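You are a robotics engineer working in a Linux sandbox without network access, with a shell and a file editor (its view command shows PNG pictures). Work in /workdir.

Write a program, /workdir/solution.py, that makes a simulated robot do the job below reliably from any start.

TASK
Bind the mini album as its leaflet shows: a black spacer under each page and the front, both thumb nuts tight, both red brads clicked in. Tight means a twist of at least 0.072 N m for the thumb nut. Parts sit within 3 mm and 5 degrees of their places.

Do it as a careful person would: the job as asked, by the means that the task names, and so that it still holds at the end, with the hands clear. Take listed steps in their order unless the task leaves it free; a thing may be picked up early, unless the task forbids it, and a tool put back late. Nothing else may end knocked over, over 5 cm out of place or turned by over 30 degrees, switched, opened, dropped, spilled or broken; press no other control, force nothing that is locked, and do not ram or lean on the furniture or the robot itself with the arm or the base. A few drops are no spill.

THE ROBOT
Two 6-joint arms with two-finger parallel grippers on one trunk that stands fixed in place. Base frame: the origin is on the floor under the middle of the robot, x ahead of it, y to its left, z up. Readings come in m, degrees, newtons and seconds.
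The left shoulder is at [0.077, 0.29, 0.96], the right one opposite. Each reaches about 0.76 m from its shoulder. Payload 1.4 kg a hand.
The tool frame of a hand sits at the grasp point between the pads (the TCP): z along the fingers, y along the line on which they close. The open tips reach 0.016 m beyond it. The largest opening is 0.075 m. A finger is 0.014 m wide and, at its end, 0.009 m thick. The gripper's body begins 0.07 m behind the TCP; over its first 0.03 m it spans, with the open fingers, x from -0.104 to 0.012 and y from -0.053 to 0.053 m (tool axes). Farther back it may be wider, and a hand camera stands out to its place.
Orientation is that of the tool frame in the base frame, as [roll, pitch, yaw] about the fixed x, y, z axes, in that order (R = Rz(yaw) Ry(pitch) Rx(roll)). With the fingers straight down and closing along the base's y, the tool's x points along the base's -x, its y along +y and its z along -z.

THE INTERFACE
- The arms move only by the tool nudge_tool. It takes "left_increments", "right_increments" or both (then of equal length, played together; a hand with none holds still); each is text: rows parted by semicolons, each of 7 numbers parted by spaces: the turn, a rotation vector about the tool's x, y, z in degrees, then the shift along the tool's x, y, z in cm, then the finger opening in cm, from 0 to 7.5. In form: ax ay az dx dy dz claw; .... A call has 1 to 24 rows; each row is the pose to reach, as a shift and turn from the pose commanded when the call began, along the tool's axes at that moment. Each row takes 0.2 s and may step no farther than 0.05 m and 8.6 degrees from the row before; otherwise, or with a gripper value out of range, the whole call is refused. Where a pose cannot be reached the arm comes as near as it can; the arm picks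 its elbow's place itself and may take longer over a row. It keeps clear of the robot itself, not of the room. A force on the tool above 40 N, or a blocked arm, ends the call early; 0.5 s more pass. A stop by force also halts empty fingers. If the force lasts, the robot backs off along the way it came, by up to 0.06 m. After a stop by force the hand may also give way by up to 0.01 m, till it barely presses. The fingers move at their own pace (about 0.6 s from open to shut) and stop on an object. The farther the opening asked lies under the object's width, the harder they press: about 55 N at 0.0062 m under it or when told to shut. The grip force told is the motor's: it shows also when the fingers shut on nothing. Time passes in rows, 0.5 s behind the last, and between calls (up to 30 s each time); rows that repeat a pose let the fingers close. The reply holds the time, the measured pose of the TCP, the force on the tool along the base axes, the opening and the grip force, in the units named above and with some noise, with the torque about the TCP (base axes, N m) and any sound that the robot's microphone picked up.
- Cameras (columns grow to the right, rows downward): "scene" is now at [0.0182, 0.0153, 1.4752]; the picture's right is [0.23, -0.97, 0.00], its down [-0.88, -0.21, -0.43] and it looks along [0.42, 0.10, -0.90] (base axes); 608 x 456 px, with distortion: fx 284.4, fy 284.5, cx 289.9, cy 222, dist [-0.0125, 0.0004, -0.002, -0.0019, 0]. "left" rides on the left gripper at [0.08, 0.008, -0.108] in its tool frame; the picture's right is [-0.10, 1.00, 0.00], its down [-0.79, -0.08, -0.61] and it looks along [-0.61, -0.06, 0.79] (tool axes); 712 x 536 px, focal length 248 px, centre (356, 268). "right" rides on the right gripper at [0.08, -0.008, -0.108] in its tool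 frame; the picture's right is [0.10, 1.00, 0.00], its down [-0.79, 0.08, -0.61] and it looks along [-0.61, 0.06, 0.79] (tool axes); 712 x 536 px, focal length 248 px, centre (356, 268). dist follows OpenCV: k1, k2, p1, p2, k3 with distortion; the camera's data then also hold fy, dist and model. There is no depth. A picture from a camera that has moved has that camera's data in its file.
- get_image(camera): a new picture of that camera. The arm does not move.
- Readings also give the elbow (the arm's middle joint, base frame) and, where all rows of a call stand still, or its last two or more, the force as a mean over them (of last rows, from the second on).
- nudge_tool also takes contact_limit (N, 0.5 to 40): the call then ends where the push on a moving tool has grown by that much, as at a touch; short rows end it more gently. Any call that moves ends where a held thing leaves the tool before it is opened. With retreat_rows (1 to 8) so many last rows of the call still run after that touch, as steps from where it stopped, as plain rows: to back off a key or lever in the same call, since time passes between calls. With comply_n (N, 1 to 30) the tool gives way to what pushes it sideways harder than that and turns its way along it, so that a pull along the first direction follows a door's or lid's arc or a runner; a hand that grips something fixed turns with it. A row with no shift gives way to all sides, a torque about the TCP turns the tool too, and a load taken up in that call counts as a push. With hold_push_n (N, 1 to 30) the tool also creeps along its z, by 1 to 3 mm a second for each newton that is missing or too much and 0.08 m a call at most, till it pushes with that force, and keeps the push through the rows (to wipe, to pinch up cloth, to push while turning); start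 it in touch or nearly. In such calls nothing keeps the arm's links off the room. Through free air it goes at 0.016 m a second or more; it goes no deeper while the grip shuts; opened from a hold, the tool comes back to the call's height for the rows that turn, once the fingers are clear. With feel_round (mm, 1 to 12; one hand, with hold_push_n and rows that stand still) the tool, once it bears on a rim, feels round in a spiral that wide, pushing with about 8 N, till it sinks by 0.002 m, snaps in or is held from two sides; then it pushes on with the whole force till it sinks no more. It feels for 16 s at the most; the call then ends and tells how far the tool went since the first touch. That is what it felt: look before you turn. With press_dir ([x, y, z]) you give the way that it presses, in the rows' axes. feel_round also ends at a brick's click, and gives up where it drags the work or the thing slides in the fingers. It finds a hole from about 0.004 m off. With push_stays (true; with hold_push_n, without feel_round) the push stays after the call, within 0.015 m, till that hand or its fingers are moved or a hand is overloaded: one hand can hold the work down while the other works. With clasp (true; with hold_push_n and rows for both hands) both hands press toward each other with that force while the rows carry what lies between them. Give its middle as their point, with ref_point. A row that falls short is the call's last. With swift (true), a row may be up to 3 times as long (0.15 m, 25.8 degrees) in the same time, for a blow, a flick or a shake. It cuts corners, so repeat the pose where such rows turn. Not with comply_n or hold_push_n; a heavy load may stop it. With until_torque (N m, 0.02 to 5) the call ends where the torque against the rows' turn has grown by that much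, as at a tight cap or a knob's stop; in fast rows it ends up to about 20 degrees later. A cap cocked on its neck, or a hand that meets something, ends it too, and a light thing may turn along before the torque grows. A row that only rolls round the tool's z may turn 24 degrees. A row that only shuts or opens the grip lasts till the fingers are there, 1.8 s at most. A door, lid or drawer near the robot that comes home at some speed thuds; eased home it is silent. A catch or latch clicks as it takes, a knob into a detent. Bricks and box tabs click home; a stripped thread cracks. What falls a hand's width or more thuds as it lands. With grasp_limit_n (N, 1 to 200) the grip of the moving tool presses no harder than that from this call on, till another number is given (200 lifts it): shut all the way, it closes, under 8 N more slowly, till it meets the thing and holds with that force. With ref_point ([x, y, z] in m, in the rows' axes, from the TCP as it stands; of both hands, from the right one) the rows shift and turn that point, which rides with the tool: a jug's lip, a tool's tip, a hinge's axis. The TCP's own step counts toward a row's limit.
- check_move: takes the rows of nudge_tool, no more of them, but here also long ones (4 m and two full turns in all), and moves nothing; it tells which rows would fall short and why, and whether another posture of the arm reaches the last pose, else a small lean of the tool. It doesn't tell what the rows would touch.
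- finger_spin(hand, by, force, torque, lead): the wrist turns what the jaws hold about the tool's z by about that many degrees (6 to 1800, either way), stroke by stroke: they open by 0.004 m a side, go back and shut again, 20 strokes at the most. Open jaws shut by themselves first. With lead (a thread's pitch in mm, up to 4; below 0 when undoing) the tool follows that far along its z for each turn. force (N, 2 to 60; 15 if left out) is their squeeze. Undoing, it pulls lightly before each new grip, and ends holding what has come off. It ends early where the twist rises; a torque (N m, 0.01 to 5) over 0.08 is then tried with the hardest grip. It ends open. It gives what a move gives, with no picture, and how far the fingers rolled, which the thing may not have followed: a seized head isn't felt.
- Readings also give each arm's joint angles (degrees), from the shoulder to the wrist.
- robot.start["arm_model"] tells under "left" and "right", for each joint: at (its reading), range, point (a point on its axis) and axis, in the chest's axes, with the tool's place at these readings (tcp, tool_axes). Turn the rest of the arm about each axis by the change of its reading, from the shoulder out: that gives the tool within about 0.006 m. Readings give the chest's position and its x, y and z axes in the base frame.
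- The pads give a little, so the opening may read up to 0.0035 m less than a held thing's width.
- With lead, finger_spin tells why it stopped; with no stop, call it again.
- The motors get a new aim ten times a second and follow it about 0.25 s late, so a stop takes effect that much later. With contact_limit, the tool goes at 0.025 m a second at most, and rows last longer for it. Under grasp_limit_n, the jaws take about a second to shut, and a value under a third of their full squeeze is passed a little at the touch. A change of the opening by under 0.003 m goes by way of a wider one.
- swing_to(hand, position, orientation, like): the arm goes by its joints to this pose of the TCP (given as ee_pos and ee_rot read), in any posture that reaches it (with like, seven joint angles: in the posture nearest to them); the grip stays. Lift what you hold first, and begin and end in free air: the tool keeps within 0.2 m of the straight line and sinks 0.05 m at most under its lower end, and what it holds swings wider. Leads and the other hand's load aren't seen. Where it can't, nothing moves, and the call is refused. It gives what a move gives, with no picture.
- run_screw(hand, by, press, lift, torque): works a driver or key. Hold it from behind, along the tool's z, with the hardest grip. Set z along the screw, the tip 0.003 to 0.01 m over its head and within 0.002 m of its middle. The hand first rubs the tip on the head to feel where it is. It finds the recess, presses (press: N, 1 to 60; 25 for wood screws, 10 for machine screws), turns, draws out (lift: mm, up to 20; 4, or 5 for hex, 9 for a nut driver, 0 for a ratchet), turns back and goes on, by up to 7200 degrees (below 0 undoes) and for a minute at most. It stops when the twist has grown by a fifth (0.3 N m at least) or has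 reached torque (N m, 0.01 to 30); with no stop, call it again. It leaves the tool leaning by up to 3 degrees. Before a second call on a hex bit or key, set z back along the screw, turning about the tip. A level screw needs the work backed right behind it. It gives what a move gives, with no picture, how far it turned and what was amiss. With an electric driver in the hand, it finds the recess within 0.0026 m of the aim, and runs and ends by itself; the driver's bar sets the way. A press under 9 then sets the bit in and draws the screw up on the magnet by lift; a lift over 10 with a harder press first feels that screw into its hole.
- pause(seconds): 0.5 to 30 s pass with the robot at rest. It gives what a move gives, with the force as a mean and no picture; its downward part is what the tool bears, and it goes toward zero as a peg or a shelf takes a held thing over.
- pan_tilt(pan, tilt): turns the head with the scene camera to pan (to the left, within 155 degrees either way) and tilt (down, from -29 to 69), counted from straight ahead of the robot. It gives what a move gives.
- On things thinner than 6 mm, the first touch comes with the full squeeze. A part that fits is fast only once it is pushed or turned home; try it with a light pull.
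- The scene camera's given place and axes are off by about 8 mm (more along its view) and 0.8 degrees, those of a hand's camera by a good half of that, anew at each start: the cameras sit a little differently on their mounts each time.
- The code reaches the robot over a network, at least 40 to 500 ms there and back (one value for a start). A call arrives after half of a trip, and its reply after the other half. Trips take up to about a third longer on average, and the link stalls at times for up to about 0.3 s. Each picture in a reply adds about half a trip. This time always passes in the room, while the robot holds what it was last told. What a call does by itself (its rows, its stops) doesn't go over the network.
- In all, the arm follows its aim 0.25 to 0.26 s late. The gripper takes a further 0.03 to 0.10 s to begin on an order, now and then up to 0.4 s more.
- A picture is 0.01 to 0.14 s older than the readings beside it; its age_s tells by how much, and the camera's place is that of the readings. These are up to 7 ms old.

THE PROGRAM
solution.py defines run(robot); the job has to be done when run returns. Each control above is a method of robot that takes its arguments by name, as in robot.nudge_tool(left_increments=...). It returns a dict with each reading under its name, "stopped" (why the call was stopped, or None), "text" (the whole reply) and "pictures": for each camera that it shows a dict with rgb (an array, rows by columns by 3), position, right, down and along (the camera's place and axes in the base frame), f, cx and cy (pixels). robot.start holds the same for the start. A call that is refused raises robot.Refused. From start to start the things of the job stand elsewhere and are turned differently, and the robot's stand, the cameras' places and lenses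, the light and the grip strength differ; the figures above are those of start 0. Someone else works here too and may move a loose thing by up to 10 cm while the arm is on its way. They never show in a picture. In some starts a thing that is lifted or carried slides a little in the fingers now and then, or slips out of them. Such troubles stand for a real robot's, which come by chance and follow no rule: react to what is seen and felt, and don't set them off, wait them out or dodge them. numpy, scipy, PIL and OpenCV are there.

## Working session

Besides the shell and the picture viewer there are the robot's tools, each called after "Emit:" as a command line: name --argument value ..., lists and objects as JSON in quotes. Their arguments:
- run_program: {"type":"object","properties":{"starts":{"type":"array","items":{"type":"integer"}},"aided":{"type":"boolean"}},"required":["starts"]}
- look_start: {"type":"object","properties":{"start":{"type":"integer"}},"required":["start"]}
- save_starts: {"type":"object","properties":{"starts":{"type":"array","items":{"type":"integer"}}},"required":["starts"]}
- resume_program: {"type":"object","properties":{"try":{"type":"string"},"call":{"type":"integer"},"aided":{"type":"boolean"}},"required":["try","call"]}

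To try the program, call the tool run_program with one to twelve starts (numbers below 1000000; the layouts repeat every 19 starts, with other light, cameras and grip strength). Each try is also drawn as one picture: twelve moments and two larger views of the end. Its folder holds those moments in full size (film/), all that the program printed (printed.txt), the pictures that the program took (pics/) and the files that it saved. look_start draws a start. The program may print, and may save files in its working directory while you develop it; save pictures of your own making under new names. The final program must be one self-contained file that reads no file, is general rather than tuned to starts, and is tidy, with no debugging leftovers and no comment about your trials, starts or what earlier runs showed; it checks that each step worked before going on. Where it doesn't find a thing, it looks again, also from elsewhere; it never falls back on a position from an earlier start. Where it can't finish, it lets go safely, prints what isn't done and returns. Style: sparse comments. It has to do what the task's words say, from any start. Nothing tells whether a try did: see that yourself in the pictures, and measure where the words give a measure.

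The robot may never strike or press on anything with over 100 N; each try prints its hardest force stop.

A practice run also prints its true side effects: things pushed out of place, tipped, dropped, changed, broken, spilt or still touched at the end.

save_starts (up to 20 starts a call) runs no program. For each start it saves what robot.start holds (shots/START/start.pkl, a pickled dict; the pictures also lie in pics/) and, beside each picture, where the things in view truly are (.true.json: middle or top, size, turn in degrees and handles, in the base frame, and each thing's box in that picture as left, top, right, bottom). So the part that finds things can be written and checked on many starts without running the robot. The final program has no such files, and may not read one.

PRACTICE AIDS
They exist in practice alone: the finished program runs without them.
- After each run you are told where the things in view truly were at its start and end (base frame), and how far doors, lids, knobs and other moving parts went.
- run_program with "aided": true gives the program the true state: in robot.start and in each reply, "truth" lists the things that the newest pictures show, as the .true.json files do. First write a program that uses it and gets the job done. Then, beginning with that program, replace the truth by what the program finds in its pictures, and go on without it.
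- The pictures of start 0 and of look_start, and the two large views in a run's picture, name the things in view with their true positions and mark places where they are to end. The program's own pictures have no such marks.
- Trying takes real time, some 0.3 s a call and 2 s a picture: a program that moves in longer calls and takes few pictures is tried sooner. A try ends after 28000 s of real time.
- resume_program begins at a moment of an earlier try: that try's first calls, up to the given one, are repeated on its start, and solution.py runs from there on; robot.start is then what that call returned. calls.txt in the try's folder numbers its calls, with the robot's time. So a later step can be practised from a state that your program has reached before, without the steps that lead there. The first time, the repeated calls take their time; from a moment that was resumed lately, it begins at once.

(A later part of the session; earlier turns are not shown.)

```bash
cd /workdir; ls; wc -l src/*.py; cat build.sh; cat x4.py; cat x3.py
```

```text
P.pkl
__pycache__
an1.py
an10.py
an11.py
an12.py
an13.py
an14.py
an15.py
an16.py
an17.py
an18.py
an19.py
an2.py
an20.py
an21.py
an22.py
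an23.py
an24.py
an25.py
an3.py
an30.npz
an30.py
an31.py
an32.py
an33.py
an34.py
an35.py
an36.py
an37.py
an38.py
an39.py
an4.py
an40.py
an41.py
an42.py
an43.py
an44.py
an45.py
an46.py
an47.py
an48.py
an49.py
an5.py
an50.py
an51.py
an52.py
an53.py
an54.py
an55.py
an56.py
an57.py
an58.py
an59.py
an6.py
an60.py
an61.py
an62.py
an63.py
an64.py
an65.py
an66.py
an67.py
an68.py
an69.py
an7.py
an70.py
an8.py
an80.py
an81.py
an82.py
an83.py
an9.py
an90.py
bench.py
bt.sh
build.sh
cal.pkl
cases.pkl
cases2.pkl
dims.py
dr.sh
ed.py
final_v10.py
kin.py
lib.py
lint.py
mont.py
nt.sh
ov.py
p1.py
p2.py
p3.py
p4.py
p5.py
p6.py
p7.py
p8.py
p9.py
pics
r65.pkl
replay.py
res.sh
runs
scenes.py
shots
solution.py
src
src_v1
src_v10
src_v2
src_v3
src_v4
src_v5
src_v6
src_v7
src_v8
src_v9
st.sh
start0
tr.sh
v
x1.py
x2.py
x3.py
x4.py
xs.py
   90 src/a_geom.py
  417 src/b_vision.py
  313 src/c_motion.py
  679 src/d_task.py
  362 src/e_knobs.py
  174 src/z_debug.py
 2035 total
#!/bin/bash
# build.sh dev|final
cd /workdir
if [ "$1" = final ]; then cat src/[a-y]_*.py > solution.py; else cat src/[a-z]_*.py $2 > solution.py; fi
python3 -m py_compile solution.py && wc -l solution.py

def _patch(job, start):
    _S['cap'] = 900
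    rng = np.random.default_rng(int(abs(start['left_ee_pos'][0]) * 1e4 + abs(start['right_ee_pos'][1]) * 1e5))
    job.todo = job.todo[:4]
    thread0 = job.thread
    def thread(arm, sheet, goal):
        if getattr(sheet, 'dropped', False): return thread0(arm, sheet, goal)
        sheet.dropped = True
        arm.rise(job.album[2, 3] + 68 * MM)
        end = moved(goal, job.album[:3, :3] @ (0, (-12 if sheet.strip else -22) * MM, 0)) @ inv(arm.held); end[2, 3] = arm.tool()[2, 3]
        k = rng.integers(6, 19); arm.go(between(arm.tool(), end, 20)[k], tries=1)
        arm.grip(sheet.width + 12 * MM); arm.grip(0)
        print('DROP', sheet.name, k, _S['t']); _p('==== DROP', sheet.name, k)
        raise Trouble('dropped')
    job.thread = thread
    fit0 = job.fit_part
    def fit_part(part):
        fit0(part); print('ok', part.name, _S['t'])
    job.fit_part = fit_part
    _S['watch'] = ('album back',)

def _patch(job, start):
    _S['cap'] = 2600
```

```bash
cd /workdir; cat src/d_task.py
```

```text
# ---------------------------------------------------------------- the job

PAGES = ('blue', 'red', 'cream', 'green')       # the leaflet's order, from the back up
HALF_TURN = level((0, 0, 0), np.pi)
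BITE = 4.5 * MM                                 # how far the fingertips reach below a sheet's top face
SHOULDER = 7 * MM                               # where a post widens, from its tip
PROBES = np.array([(0, 0), (0, 0), (0, 0), (-2.5, 0), (2.5, 0), (0, -1.5), (0, 1.5), (-1.5, 0), (1.5, 0)]) * MM
GOOD = .72                                      # share of an outline that has to be found
THREAD = 6 * 360 * DEG                          # how far a nut turns from where it takes hold
TIGHT = .155                                    # N m at the wrist, of which about .06 is friction
REACH = 103 * DEG                               # how far the wrist rolls either way on a nut


def lowest(hand):
    return apply(hand, np.array(box(-6, 6, 0, 0, TIP, TIP)) * MM)[:, 2].min()


def grip_pose(ahead, heading, tilt, height):
    """The hand in a thing's frame, its fingertips so far ahead of the middle and reaching down to a height."""
    hand = hand_pose((0, 0, 0), heading, tilt)
    tips = apply(hand, (0, 0, TIP * MM))
    return moved(hand, (ahead * np.cos(heading) - tips[0], ahead * np.sin(heading) - tips[1], height - lowest(hand)))


class Part:
    def __init__(self, name, shapes, width, height):
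        self.name, self.shapes, self.breadth = name, shapes, width
        self.height = height * MM               # of its frame over the table, as it is laid out
        self.T = self.home = self.fell = None
        self.sighted = False
        self.barred, self.blocked, self.refuted = [], [], []
        self.hold(width)

    def hold(self, width, room=18, middle=(0, 0, 0)):
        """Sets where the fingers take it, and by how much wider they open."""
        self.width, self.opening, self.middle = width * MM, min((width + room) * MM, OPEN), np.array(middle) * MM


class Sheet(Part):
    """A flat part that goes on the posts."""

    def __init__(self, name, shapes, width, thickness):
        super().__init__(name, shapes, width, 13 + thickness)
        self.thickness = thickness * MM
        self.strip = name == 'spacer'
        self.top = (0, PANEL_Y, PANEL) if name in PAGES else (0, 0, 0)
        self.holes = np.array([(s * HOLE_X, 0 if self.strip else HOLE_Y, -thickness) for s in (-1, 1)]) * MM

    def hangs_over(self, goal):
        return norm(apply(inv(goal) @ self.T, self.holes)[:, :2] - self.holes[:, :2], axis=1).max() < 5 * MM

    def lies_at(self, goal):
        gap = apply(inv(goal) @ self.T, self.holes)[:, 2].max() + self.thickness
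        return gap < (3.2 if self.name == 'front' else 4.5) * MM

    def grips(self, _):
        """Ways to hold it clear of the rails it lies on, each with its cost."""
        tilts = (15, 20, 25, 30, 35) if self.strip else (-28, -22, -15, -10, 0, 10, 15, 20, 25, 30)
        offsets = (0, -22, 22, -40, 40) if self.strip else (0, -12, 12) + ((-24, 24) if self.middle.any() else (-48, 48, 55))
        for heading, tilt, offset in product((0, np.pi), tilts, offsets):
            cost = abs(tilt - 10) * .4 + abs(offset) * (1.5 if self.strip else .4) + 8 * (offset > 20) + 35 * (tilt < -15)
            yield cost, moved(grip_pose(offset * MM, heading, tilt * DEG, -BITE), self.middle)


class Knob(Part):
    """A nut or a brad; its frame is in the middle of the face that it stands on."""

    def __init__(self, name, shapes, width, height, place, clear):
        super().__init__(name, shapes, width, height)
        self.place, self.clear = np.array(place) * MM, clear * MM
        self.doubt, self.upright, self.arm = None, False, None
        self.turned, self.misses = 0.0, 0

    def put(self, T, across, up):
        self.T, self.doubt = level(T[:3, 3], 0), np.diag([across, across, up]) ** 2

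    def grips(self, bearing):
        for tilt in (0,) if self.upright else (0, 15, 20, 25, 30, 35, 40, 44, 47, 50, 52):
            for aside in (REACH / DEG - 4,) if self.upright else (0, -20, 20):
                ahead = 3 * MM if tilt else 0
                yield tilt * .5 + abs(aside) * .1, grip_pose(ahead, bearing + aside * DEG, tilt * DEG, self.clear)


class Job:
    def __init__(self, robot):
        self.robot = robot
        self.arms = [Arm(robot, 'right'), Arm(robot, 'left')]
        self.album = self.table = self.block = None
        self.height, self.shaken = 0.0, False
        self.todo, self.done, self.vacant = [], [], []
        for name in PAGES + ('front',):
            shapes, thickness = (front_model(), COVER) if name == 'front' else (page_model(name), CARD)
            self.todo += [Sheet('spacer', spacer_model(), 16, STRIP), Sheet(name, shapes, 2 * HALF_WIDTH, thickness)]
        self.todo += [Knob('nut', nut_model(), 18, 0, (s * HOLE_X, HOLE_Y), 3) for s in (-1, 1)]
        self.todo += [Knob('brad', brad_model(), 14.4, BLOCK, (s * BRAD_X, BRAD_Y), 2.2) for s in (-1, 1)]

    def left(self, name):
        return [part for part in self.todo if part.name == name]

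    def seat(self, part):
        """A part's place on the album as it now stands."""
        if isinstance(part, Knob):
            return pose((*part.place, self.height))
        return pose((0, HOLE_Y * MM - part.holes[0, 1], self.height + part.thickness))

    def capped(self):
        return sum(part.name == 'nut' and part.arm is not None for part in self.done + self.todo)

    def album_model(self):
        sheets = [part for part in self.done if isinstance(part, Sheet)]
        knobs = [part for part in self.done if isinstance(part, Knob)]
        holder, *back = back_model()
        closed = len(sheets) == 2 * len(PAGES) + 2
        model = [holder._replace(weight=.5 if closed else 1), *back]
        if len(sheets) > 2:
            model[1:] = [s._replace(side=0) for s in back]
        for sheet in sheets[:-2]:
            model += placed([sheet.shapes[0]._replace(side=0)], sheet.seat)
        for sheet in sheets[-2:]:
            model += placed(sheet.shapes, sheet.seat, 1 if sheet.name == 'front' else .2)
        model += posts(self.height / MM)[self.capped():]
        return model + [s for knob in knobs for s in placed(knob.shapes, knob.seat, .5)]

    # ------------------------------------------------------------ getting about

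    def travel(self, arm, target, within=4 * MM):
        safe = self.album[2, 3] + (68 + 12 * (self.height > 28 * MM)) * MM
        if apart(arm.tool(), target) > 30 * MM or norm(turn_of(inv(arm.tool()) @ target)) > 15 * DEG:
            arm.rise(safe)
            high = arm.drawn_in(above(target, max(safe - target[2, 3], 0)))
            arm.go(target if arm.solve(high) is None else high, 12 * MM)
        if arm.miss(target) > within:
            arm.go(target, within)

    def hover(self, arm, spot, heading, tilt):
        """Takes up a viewpoint, or the nearest one that the arm reaches."""
        inward = np.r_[arm.points[0, :2] - spot[:2], 0]
        poses = (hand_pose(spot + share * inward, heading, tilt) for share in np.arange(0, .4, .03))
        target = next((T for T in poses if arm.ease(T) > 7), None)
        if target is not None:
            self.travel(arm, target, 12 * MM)
        return arm.look(self.table)

    def park(self, arm):
        if not arm.parked:
            if self.album is not None:
                arm.rise(self.album[2, 3] + 110 * MM)
            aside = arm.chest @ hand_pose((.25, .37 if arm.side == 'left' else -.37, .04), 0)
            arm.go(arm.actual(arm.solve(aside, model=arm.nominal)), 20 * MM)
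            arm.parked = True

    def use(self, arm):
        for other in self.arms:
            if other is not arm:
                self.park(other)
        arm.parked = False

    def fouls(self, part, hand):
        """Whether an open finger would come down on a post."""
        column = np.array([(s * HOLE_X, HOLE_Y, z) for s in (-1, 1) for z in np.linspace(0, POST, 10)]) * MM
        x, y, z = apply(inv(hand) @ self.album, column).T
        up = TIP * MM - z
        beside = (abs(y) > part.width / 2 - 3 * MM) & (abs(y) < part.opening / 2 + 8 * MM + .2 * up)
        return np.any(beside & (up > -2 * MM) & (x < 12 * MM) & (x > -12 * MM - .8 * up))

    def hemmed(self, part, hand):
        """Whether the album leaves the fingers no room beside a fallen sheet, or they have found none there."""
        if part.fell is None or not part.sighted:
            return False
        sides = np.outer((-1, 1), (part.width / 2 / MM + 1, part.opening / 2 / MM + 3.5)).ravel()
        tips = apply(inv(self.album) @ above(hand, BITE), np.array([(x, y, TIP) for x in (-6, 0, 6) for y in sides]) * MM)
        tips[:, :2] = abs(tips[:, :2])
        corners = np.array([(78, 44.5, -2.5), (HALF_LENGTH + 1, HALF_WIDTH + 1, self.height / MM + .5)]) * MM
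        tried = any(width == part.width and apart(hand, T) < 14 * MM for width, T in part.blocked)
        return tried or np.any((tips[:, None] < corners).all(-1))

    def plan(self, part, start, goals):
        """The cheapest way to carry a part from start to one of the goals: cost, arm, grip and goal."""
        def ease(T):
            return min(arm.ease(above(T @ grip, h), part.opening) for h in (0, 55 * MM))

        best = None
        options = [(cost + 6 * arm.parked, arm, grip) for arm in self.arms for cost, grip in part.grips(arm.bearing(start))]
        for cost, arm, grip in sorted(options, key=lambda option: option[0]):
            if best and cost + 4 > best[0]:
                break
            barred = any(arm is other and np.allclose(start @ grip, T, atol=.03) for other, T in part.barred)
            first = -1 if barred or self.fouls(part, start @ grip) or self.hemmed(part, start @ grip) else ease(start)
            if first < 3:
                continue
            for goal in goals:
                room = min(first, ease(goal))
                if room > 3 and (best is None or cost + 200 / room < best[0]):
                    best = cost + 200 / room, arm, grip, goal
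        return best

    # ------------------------------------------------------------ finding things

    def overview(self):
        for arm in self.arms:
            self.park(arm)
        picture = self.robot.get_image(camera='scene')['pictures']['scene']
        view = View(picture, camera_of(picture))
        view.hide([shape(box(0, PLATE_EDGE / MM, -400, 400, PLATE_TOP / MM, PLATE_TOP / MM), 'black')], self.arms[0].chest, 3)
        for arm in self.arms:
            view.hide([shape(box(-110, 110, -70, 70, -250, 20), 'black')], arm.tool())
        return view

    def find_album(self):
        middle = self.arms[0].chest[:3, 3] + (.42, 0, -.2)
        for pan in (None, 0, -25, 25):
            if pan is not None:
                self.robot.pan_tilt(pan=pan, tilt=62)
            view = self.overview().balance(middle, .25)
            starts = [search(view, back_model(), middle + (0, 0, z), .22, ALL_ROUND[::2], step=3 * MM)[0][1] for z in (-.04, 0, .04)]
            found = best_of(fit(view, back_model(), T @ flip, spread(15, 30, .3, 5), (5, 4, 3, 3, 2, 1.5))
                            for T in starts for flip in (np.eye(4), HALF_TURN))
            if found.score > .5:
                self.album = level(found.T[:3, 3], yaw_of(found.T))
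                self.table = self.album[2, 3] - HOLDER_DEPTH * MM
                view.balance(self.album[:3, 3], .25)
                for name in ('front',) + PAGES + ('spacer', 'brad', 'nut'):
                    self.survey(view, name, self.album[:2, 3], .45, .05)
                return
        raise Trouble('the album is not in view')

    def survey(self, view, name, middle, radius, least, on_album=False):
        """Looks for the missing parts of a name in a view, on the table or else on the album."""
        missing = [part for part in self.left(name) if part.T is None]
        if not missing:
            return
        if not on_album:
            view.hide(self.album_model(), self.album)
        for part in self.todo:
            if part.T is not None and not part.name == name == 'brad':
                view.hide(part.shapes[:1], part.T)
        shapes, count = (block_model(len(self.left(name))), 1) if name == 'brad' else (missing[0].shapes, len(missing))
        height = self.album[2, 3] + self.height + PANEL * MM if on_album else self.table + missing[0].height
        places = spot(view, shapes, np.r_[middle, height], radius, count + 3, not on_album)
        places = [(merit * .4 ** sum(apart(T, R) < 35 * MM for R in missing[0].refuted), T) for merit, T in places]
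        places = sorted(places, key=lambda place: -place[0])[:count]
        places = [T for merit, T in places if merit > max(least, .4 * places[0][0])]
        if name == 'brad' and places:
            self.set_block(places[0], 8 * MM)
        for part, T in zip(missing * (name != 'brad'), sorted(places, key=lambda T: -T[0, 3])):
            if isinstance(part, Knob):
                part.put(T, 10 * MM, 3 * MM)
            else:
                part.T, part.sighted = level(T[:3, 3], yaw_of(T)), False

    def set_block(self, T, doubt):
        """Places the brads' block, and with it the brads: the nearer one first."""
        self.block = level(T[:3, 3], yaw_of(T))
        brads = self.left('brad')
        places = [self.block @ pose((x * MM, 0, 0)) for x in (-BLOCK_X, BLOCK_X)[:len(brads)]]
        for brad, place in zip(brads, sorted(places, key=lambda T: norm(T[:2, 3] - self.arms[0].points[0, :2]))):
            brad.put(place, doubt, doubt / 2)

    def scan(self, part, middle, radius, on_album=False):
        """Looks for a missing part round a place, with the camera of the nearer hand if it gets there."""
        if part.T is not None:
            return
        for arm in sorted(self.arms, key=lambda arm: norm(middle - arm.points[0, :2])):
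            bearing = arm.bearing(level((*middle, 0), 0))
            room = np.clip((norm(middle - arm.points[0, :2]) - .26) / .09, -.5, 1)
            place = np.r_[middle - .09 * room * np.array([np.cos(bearing), np.sin(bearing)]), self.table + .16]
            try:
                self.use(arm)
                arm.claw = OPEN
                view = self.hover(arm, place, bearing, 25 * DEG * max(room, 0))
            except Trouble as trouble:
                print(trouble)
                continue
            self.survey(view, part.name, middle, radius, .15, on_album)
            return

    def find(self, part):
        """Looks for a missing part where it fell or lay, on the album, and then all over the table."""
        album = self.album[:2, 3]
        if part.fell is not None:
            self.scan(part, part.fell, .14)
            if norm(part.fell - album) < .15 and part.name != 'brad':
                self.scan(part, album, .09, True)
        for middle in np.linspace(part.refuted[-1][:2, 3], album, 3) if part.refuted else ():
            self.scan(part, middle, .14)
        if part.T is None and len(part.refuted) < 4:
< truncated lines 289-377 >
...         if found.score < GOOD + .05:
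                    found = best_of([found, measure(view, part.shapes, guess @ pose((x * MM, 0, 0), (0, angle * DEG, 0)))])
            if found.score < GOOD - .1:
                raise Trouble('the %s is not seen in the fingers' % part.name)
            arm.held = inv(arm.tool()) @ found.T
        view.hide(part.shapes, found.T)
        return view

    def check(self, arm, part):
        return self.sight_album(arm, self.sight_held(arm, part))

    # ------------------------------------------------------------ handling

    def reach(self, arm, target, across, below, over):
        def there():
            off = (arm.tool() - target)[:3, 3]
            return norm(off[:2]) < across and -below < off[2] < over

        arm.go(target, tries=8, until=there)
        arm.relax()

    def seize(self, arm, part, target=None):
        """Shuts the fingers on a part, anew if the hand has crept up or down from its target meanwhile."""
        for again in range(4):
            if again:
                arm.grip(part.opening)
                self.reach(arm, target, 1.5 * MM, MM, MM)
            arm.grip(0, 50)
            if abs(arm.width - part.width) > 4 * MM:
                arm.grip(part.opening)
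                return False
            if target is None or abs((arm.tool() - target)[2, 3]) < 2.2 * MM:
                break
        arm.held = inv(arm.tool()) @ part.T
        arm.held[1, 3] -= apply(arm.held, part.middle)[1]
        return True

    def lift(self, arm):
        arm.go(above(arm.tool(), 12 * MM), tries=1, pace=8 * MM)

    def let_go(self, arm, part):
        if part.name != 'nut' or part.arm is None:
            arm.relax()
        arm.grip(part.width + 9 * MM)
        arm.held = None
        arm.go(above(arm.tool(), 25 * MM), tries=1, pace=12 * MM)

    def lay_down(self, arm, part, goal):
        self.travel(arm, arm.drawn_in(above(goal @ inv(arm.held), 12 * MM)))
        self.sight_held(arm, part)
        hand = arm.drawn_in(goal @ inv(arm.held))
        self.reach(arm, hand, 2 * MM, 2 * MM, MM)
        part.T = hand @ arm.held
        self.let_go(arm, part)

    def feel(self, arm, contact, attempt, swing, force, ease_off=True):
        """One try at feeling a thing in; each attempt sways in another way."""
        sway = self.album[:3, :2].T[::1 if attempt % 2 else -1] * swing * (1, .7, 1.25)[attempt % 3]
        arm.feel(contact, sway, force, attempt * np.array([2.4, 3.9]), ease_off)

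    # ------------------------------------------------------------ the sheets

    def approach(self, arm, sheet, grip):
        """Brings the open fingers close over a sheet; False if it does not lie as it was thought to."""
        self.use(arm)
        arm.claw = sheet.opening
        self.travel(arm, arm.drawn_in(above(sheet.T @ grip, (45 if sheet.sighted or sheet.fell is None else 72) * MM)))
        before = sheet.T
        if not self.sight(arm, sheet, ((22, 12, 0), (22, 12, -14), (22, 12, 18), (130, 90, 0), (130, 90, -14))):
            self.lose(sheet)
            return False
        hand = sheet.T @ grip
        if apart(before, sheet.T) > 30 * MM or abs(wrap(yaw_of(before) - yaw_of(sheet.T))) > 15 * DEG:
            return False
        if arm.ease(hand, sheet.opening) < 1 or sheet.fell is not None and (
                self.hanging(sheet) or self.fouls(sheet, hand) or self.hemmed(sheet, hand)):
            return False
        arm.go(above(hand, 14 * MM), 2 * MM, tries=2)
        before = sheet.T
        return self.sight(arm, sheet, ((0, 0, 0), (12, 8, 0))) and apart(before, sheet.T) < 8 * MM

    def touch_down(self, arm, sheet, hand):
        """Lowers the fingertips beside a sheet until they meet what it lies on."""
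        self.reach(arm, above(hand, BITE), 2 * MM, 2 * MM, 2 * MM)
        sheet.blocked.append((sheet.width, hand))
        if (arm.tool() - hand)[2, 3] > BITE + 5 * MM:
            raise Trouble('something is in the way of the fingers')
        arm.press(above(hand, BITE - max(sheet.thickness, sheet.middle[2])), 1.5)

    def take(self, arm, sheet, grip):
        try:
            if not self.approach(arm, sheet, grip):
                return False
            if sheet.T[2, 3] < self.table + 8 * MM or sheet.fell is not None:
                self.touch_down(arm, sheet, sheet.T @ grip)
                return self.seize(arm, sheet)
            self.reach(arm, sheet.T @ grip, 2.5 * MM, 1.5 * MM, MM)
            return self.seize(arm, sheet, sheet.T @ grip)
        except Trouble:
            sheet.barred.append((arm, sheet.T @ grip))
            if arm.reply['stopped']:
                self.lose(sheet)
            raise

    def drag(self, sheet):
        """Draws a sheet a little way along, with the fingertips on top of it."""
        at_album = np.all(abs(apply(inv(self.album), sheet.T[:3, 3])[:2]) < (.115, .075))
        shift = ((sheet.home if at_album else self.album) - sheet.T)[:3, 3] * (1, 1, 0)
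        shift *= 24 * MM / norm(shift)
        sheet.hold(0, 4, sheet.top)
        way = self.plan(sheet, sheet.T, [moved(sheet.T, shift)])
        if way is None:
            self.lose(sheet)
            raise Trouble('the %s lies out of reach' % sheet.name)
        _, arm, grip, _ = way
        if self.approach(arm, sheet, grip):
            top = above(sheet.T @ grip, BITE)
            self.reach(arm, above(top, 3 * MM), 2 * MM, 2 * MM, 2 * MM)
            arm.play(between(arm.tool(), top, 6) + between(top, moved(top, shift), 16), np.minimum(np.arange(22) * .6, 3.5))
            arm.relax()
            self.lift(arm)
            sheet.T, sheet.sighted, sheet.blocked = moved(sheet.T, shift / 2), False, []

    def bring_home(self, sheet):
        """Lays a fallen sheet back on the rails. A page is best taken by its raised picture, which needs no room."""
        holds = [(PANEL_WIDTH, 9, sheet.top)] * (sheet.name in PAGES) + [(sheet.breadth, 9)]
        spare = [T for T in self.vacant if not sheet.strip]
        for hold, places in product(holds if len(sheet.blocked) < 3 else (), ([sheet.home], spare)):
            sheet.hold(*hold)
            way = self.plan(sheet, sheet.T, [T @ flip for T in places for flip in (np.eye(4), HALF_TURN)])
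            if way:
                _, arm, grip, goal = way
                if self.take(arm, sheet, grip):
                    sheet.T, sheet.fell, sheet.blocked = goal, None, []
                    self.lift(arm)
                    self.lay_down(arm, sheet, goal)
                return
        self.drag(sheet)

    def hole_offsets(self, arm, sheet):
        """From the posts' tips to the underside of the holes."""
        holes = apply(inv(self.album) @ arm.tool() @ arm.held, sheet.holes)
        return holes[np.argsort(holes[:, 0])] - np.array([(s * HOLE_X, HOLE_Y, POST) for s in (-1, 1)]) * MM

    def thread(self, arm, sheet, goal):
        """Lowers a sheet over the posts' tips, past their shoulders and down to the stack."""
        def hand(depth, aside=(0, 0)):
            return moved(goal, self.album[:3, :3] @ (*aside, POST * MM - self.height - depth)) @ inv(arm.held)

        if not sheet.hangs_over(goal):
            self.travel(arm, hand(-14 * MM, (0, (-12 if sheet.strip else -22) * MM)))
            self.check(arm, sheet)
            arm.go(hand(-4 * MM), tries=1, pace=15 * MM)
        self.check(arm, sheet)
        floor = self.album[2, 3] + self.height + (PANEL * MM if sheet.strip else 0) + 1.2 * MM
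        trim, along = np.zeros((2, 2))
        force, deepest, stalled = 2.2, -1.0, 0
        for attempt in range(30):
            off = self.hole_offsets(arm, sheet)
            depth, aside = -off[:, 2].mean(), off[:, :2].mean(0)
            on_tips = depth < .8 * MM
            bottom = min(POST * MM - self.height, lowest(hand(0)) - floor)
            stalled += 1
            if depth > 2.5 * MM and abs(off[:, :2]).max() < 4.5 * MM:
                sheet.T = arm.tool() @ arm.held
            if depth > deepest + 2 * MM:
                force, deepest, stalled = 2.2, depth, 0
            elif arm.reply[arm.side + '_wrist_force'][2] < 4:
                force = min(force + .7, 4 if on_tips else 6)
            yielding = aside - aside.clip(-2 * MM, 2 * MM)
            if abs(off[:, :2] * (on_tips, 1)).max() > 4.5 * MM and off[:, 2].min() < MM:
                arm.go(above(arm.tool(), 5 * MM - off[:, 2].min()), tries=1, pace=8 * MM)
                deepest = -1.0
            elif on_tips and stalled > 11:
                raise Trouble('the %s does not find the posts' % sheet.name)
            elif on_tips:
                trim = np.clip(trim - .4 * (aside - along) * (attempt > 0 and depth > -3 * MM), -2 * MM, 2 * MM)
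                along = np.array([(0, 0, 0, -2.5, 0, 2.5)[stalled % 6] * MM, 0])
                self.feel(arm, hand(-MM, trim + along), attempt, 2.5 * MM, force)
            elif stalled > (4 if depth > min(bottom - 4 * MM, SHOULDER + 6 * MM) else len(PROBES) - 1):
                break
            elif depth < min(SHOULDER + 2.3 * MM, bottom):
                sink = np.clip(SHOULDER, depth, depth + 4 * MM) if stalled < 2 else depth - MM
                contact = hand(sink, yielding + PROBES[stalled])
                self.feel(arm, contact, attempt, 2.5 * MM, force, depth < SHOULDER + MM)
            elif depth < bottom - 2.5 * MM:
                arm.press(hand(bottom, yielding), force - 2.2, 10)
            else:
                break
            self.check(arm, sheet)
        else:
            raise Trouble('the %s does not go down the posts' % sheet.name)
        self.let_go(arm, sheet)

    def seated(self, arm, sheet, goal):
        """Sees whether a sheet that was let go lies in its place."""
        view = arm.look(self.table)
        found = fit(view, sheet.shapes, goal, spread(1, 3, 2, .5), (8, 6, 4, 3, 2, 1.5))
        for lift, angle in ((6, 0), (4, 5), (4, -5), (14, 0), (POST - SHOULDER / MM - self.height / MM, 0)):
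            if found.score < GOOD + .1:
                guess = above(goal, lift * MM) @ pose(turn=(0, angle * DEG, 0))
                other = fit(view, sheet.shapes, guess, spread(1, 5, 3, .5), (8, 6, 4, 3, 2, 1.5))
                found = other if other.score > found.score + .08 else found
        relative = inv(view.camera) @ found.T
        view.hide(sheet.shapes, found.T)
        self.sight_album(arm, view)
        sheet.T = view.camera @ relative
        return found.score < GOOD or sheet.lies_at(goal)

    def seats(self, sheet):
        seat = self.album @ self.seat(sheet)
        return [seat, seat @ HALF_TURN] if sheet.strip else [seat]

    def hanging(self, sheet):
        return [goal for goal in self.seats(sheet) if sheet.hangs_over(goal)]

    def route(self, sheet):
        """The way to the posts, or else to a place on the rails from which there is a good one; and which of the two."""
        way = self.plan(sheet, sheet.T, self.hanging(sheet) or self.seats(sheet))
        if way is None or way[0] > 50 and not self.hanging(sheet):
            stops = [T @ flip for T in self.vacant if .05 < apart(T, sheet.T) < .15 for flip in (np.eye(4), HALF_TURN)]
            onward = [self.plan(sheet, T, self.seats(sheet)) for T in stops]
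            detour = self.plan(sheet, sheet.T, [T for T, then in zip(stops, onward) if then and then[0] < 50])
            if detour:
                return detour, False
        if way is None:
            self.lose(sheet)
            raise Trouble('the %s lies out of reach' % sheet.name)
        return way, True

    def bind(self, sheet):
        hanging = self.hanging(sheet)
        if hanging and sheet.lies_at(hanging[0]):
            return True
        if sheet.fell is not None and not hanging and apart(sheet.T, sheet.home) > 15 * MM:
            self.bring_home(sheet)
            return False
        sheet.fell = None
        sheet.hold(sheet.breadth)
        (_, arm, grip, goal), direct = self.route(sheet)
        if not self.take(arm, sheet, grip):
            return False
        if not hanging:
            sheet.home = sheet.T
            self.vacant += [sheet.T] * (direct and not sheet.strip)
            self.lift(arm)
        if not direct:
            self.lay_down(arm, sheet, goal)
            return False
        self.thread(arm, sheet, goal)
        return self.seated(arm, sheet, goal)

    # ------------------------------------------------------------ the back in its holder

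    def find_back(self, arm, turn):
        """The pose of the back with all that lies on it, measured apart from the holder; None if that fails."""
        holder, *stack = self.album_model()
        top = pose((0, 0, self.height))
        stack = placed(stack, inv(top))
        bearing = arm.bearing(self.album) + turn
        arm.claw = OPEN
        view = self.hover(arm, apply(level(self.album[:3, 3], bearing), (25 * MM, 0, 95 * MM + self.height)), bearing, 0)
        found = best_of(measure(view, stack, self.album @ top, radius * MM, 24) for radius in (0, 12, 35))
        found = settle(view, stack, found)
        relative = inv(view.camera) @ found.T @ inv(top)
        view.hide(stack, found.T)
        base = settle(view, [holder], measure(view, [holder], self.album))
        if min(found.score, base.score) < GOOD:
            return None
        arm.learn(view, base, self.album)
        return view.camera @ relative

    def shift_back(self, arm, back, goal, attempt):
        """Lifts the back a little by one of its posts, and feels it in at the goal."""
        point = np.array([HOLE_X * (-1) ** attempt, HOLE_Y, max(self.height / MM + 4, POST - 18)]) * MM
        heading = arm.bearing(self.album) - yaw_of(self.album)
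        here, there = (level(apply(T, point), yaw_of(T)) @ grip_pose(0, heading, 0, 0) for T in (back, goal))
        arm.claw = 20 * MM
        self.travel(arm, above(here, 24 * MM))
        self.reach(arm, here, 1.5 * MM, 1.5 * MM, 1.5 * MM)
        arm.grip(0, 25)
        if arm.width > 1.5 * MM:
            there = there @ pose((inv(here) @ arm.tool())[:3, 3] * (1, 0, 1))
            arm.go(above(arm.tool(), 5 * MM), tries=1, pace=5 * MM)
            arm.go(above(there, 4 * MM), 1.5 * MM, pace=5 * MM, tries=3)
            self.feel(arm, there, attempt, 1.5 * MM, 1.5)
            arm.relax()
        arm.grip(20 * MM)
        arm.go(above(arm.tool(), 25 * MM), tries=1, pace=12 * MM)

    def true_up(self):
        """Sees to it that the back lies between the holder's corners."""
        arm = self.arms[0]
        self.use(arm)
        feet = np.array([(s * HOLE_X, HOLE_Y, 0) for s in (-1, 1)]) * MM
        for attempt, turn in enumerate((0, 0, -50, 0, 50, 0)):
            back = self.find_back(arm, turn * DEG)
            if back is None:
                continue
            if norm((apply(back, feet) - apply(self.album, feet))[:, :2], axis=1).max() < 2.8 * MM:
                break
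            self.shift_back(arm, back, self.album, attempt)
        self.shaken = False
```

```bash
cd /workdir; sed -n 280,382p src/d_task.py
```

```text
        """Looks for a missing part where it fell or lay, on the album, and then all over the table."""
        album = self.album[:2, 3]
        if part.fell is not None:
            self.scan(part, part.fell, .14)
            if norm(part.fell - album) < .15 and part.name != 'brad':
                self.scan(part, album, .09, True)
        for middle in np.linspace(part.refuted[-1][:2, 3], album, 3) if part.refuted else ():
            self.scan(part, middle, .14)
        if part.T is None and len(part.refuted) < 4:
            self.survey(self.overview().balance(self.album[:3, 3], .25), part.name, album, .42, .05)
        for shift in ((.2, -.1), (0, -.2), (.1, .1), (-.1, .15), (-.05, .28), (-.13, -.1)):
            self.scan(part, album + shift, .16)

    def lose(self, part):
        part.refuted.append(part.T)
        part.T = None

    # ------------------------------------------------------------ measuring

    def calibrate(self, arm):
        """Views of the album from several sides tell the arm's errors."""
        def match(view, flip, shift):
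            found = measure(view, self.album_model(), moved(self.album @ flip, shift), 50 * MM)
            for lift in (18, -18, 36, -36):
                if found.score < GOOD + .1:
                    guess = moved(self.album @ flip, shift + (0, 0, lift * MM))
                    found = best_of([found, measure(view, self.album_model(), guess, 50 * MM)])
            return settle(view, self.album_model(), found)

        self.use(arm)
        arm.claw = OPEN
        bearing = arm.bearing(self.album)
        views = []
        for ahead, aside, height, turn, tilt in ((0, 0, 120, 0, 0), (-20, 40, 90, 75, 15), (60, 0, 95, 0, 25),
                                                 (-20, -40, 90, -75, 15), (-40, 0, 85, 0, 0)):
            place = apply(level(self.album[:3, 3], bearing), np.array([ahead, aside, height]) * MM)
            views.append(self.hover(arm, place, bearing + turn * DEG, tilt * DEG))
        flips = (np.eye(4),) if any(a.calibrated for a in self.arms) else (np.eye(4), HALF_TURN)
        first = best_of(match(views[0], flip, np.zeros(3)) for flip in flips)
        shift = (first.T - self.album)[:3, 3] * (first.score > GOOD)
        if first.score > GOOD + .15:
            flips = [flip for flip in flips if abs(wrap(yaw_of(first.T) - yaw_of(self.album @ flip))) < 90 * DEG]
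        trials = [[match(view, flip, shift) for view in views] for flip in flips]
        side = int(np.argmax([sum(f.score for f in fits) for fits in trials]))
        good = [(view, found) for view, found in zip(views, trials[side]) if found.score > GOOD]
        if len(good) < 3 or not arm.seat_camera(views):
            return
        self.album = self.album @ flips[side]
        for view, found in good:
            arm.forget(0)
            arm.learn(view, found, self.album)
        arm.calibrated, arm.grey = True, np.median([view.grey for view in views], axis=0)

    def sight_album(self, arm, view):
        model = self.album_model()
        found = settle(view, model, fit(view, model, self.album, spread(3, 3, .3, .4), (7, 5, 4, 3, 2, 1.5)))
        if found.score < GOOD and found.seen > 200:
            found = best_of([found, settle(view, model, measure(view, model, self.album, 15 * MM, 4))])
        good = found.score > GOOD - .1 and (found.seen > 200 or norm((found.T - self.album)[:3, 3]) < 4 * MM)
        if good:
            arm.learn(view, found, self.album)
        return good

    def recognise(self, view, shapes, guess, tries):
        """The true pose of a long part near the guess, sought within growing radii, turns and other heights."""
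        for radius, turn, lift in tries:
            flips = (np.eye(4), HALF_TURN) if radius else (np.eye(4),)
            found = best_of(measure(view, shapes, above(guess @ flip, lift * MM), radius * MM, turn) for flip in flips)
            if found.score > GOOD and found.seen > 80 and agreement(view, shapes, found.T) > .6:
                return settle(view, shapes, found).T
        return None

    def sight(self, arm, sheet, tries):
        view = arm.look(self.table)
        if self.height and apart(sheet.T, self.album) > 70 * MM:
            view.hide(self.album_model(), self.album)
        found = self.recognise(view, sheet.shapes, sheet.T, tries)
        if found is not None:
            flipped = sheet.strip and abs(wrap(yaw_of(found) - yaw_of(sheet.T))) > 90 * DEG
            sheet.T, sheet.sighted = found @ HALF_TURN if flipped else found, True
        return found is not None

    def sight_held(self, arm, part):
        """Measures how the part sits in the fingers, and gives the view with the part masked."""
        view = arm.look(self.table)
        if abs(arm.width - part.width) > 5 * MM:
            raise Trouble('the %s is not in the fingers' % part.name)
        guess = arm.tool() @ arm.held
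        if isinstance(part, Knob):
            sunk, _ = lock_on(view, part.shapes, guess, upward(-7 * MM, 3 * MM))
            found = fit(view, part.shapes, sunk, spread(.1, 1, .3, .1), (3, 2, 1.5))
            slip = found.T[2, 3] - guess[2, 3]
            if abs(slip) > MM:
                arm.held = inv(arm.tool()) @ above(guess, slip)
        else:
            found = measure(view, part.shapes, guess)
            for x, angle in ((0, 6), (0, -6), (6, 0), (-6, 0), (0, 14), (0, -14), (12, 0), (-12, 0)):
                if found.score < GOOD + .05:
                    found = best_of([found, measure(view, part.shapes, guess @ pose((x * MM, 0, 0), (0, angle * DEG, 0)))])
            if found.score < GOOD - .1:
                raise Trouble('the %s is not seen in the fingers' % part.name)
            arm.held = inv(arm.tool()) @ found.T
        view.hide(part.shapes, found.T)
```

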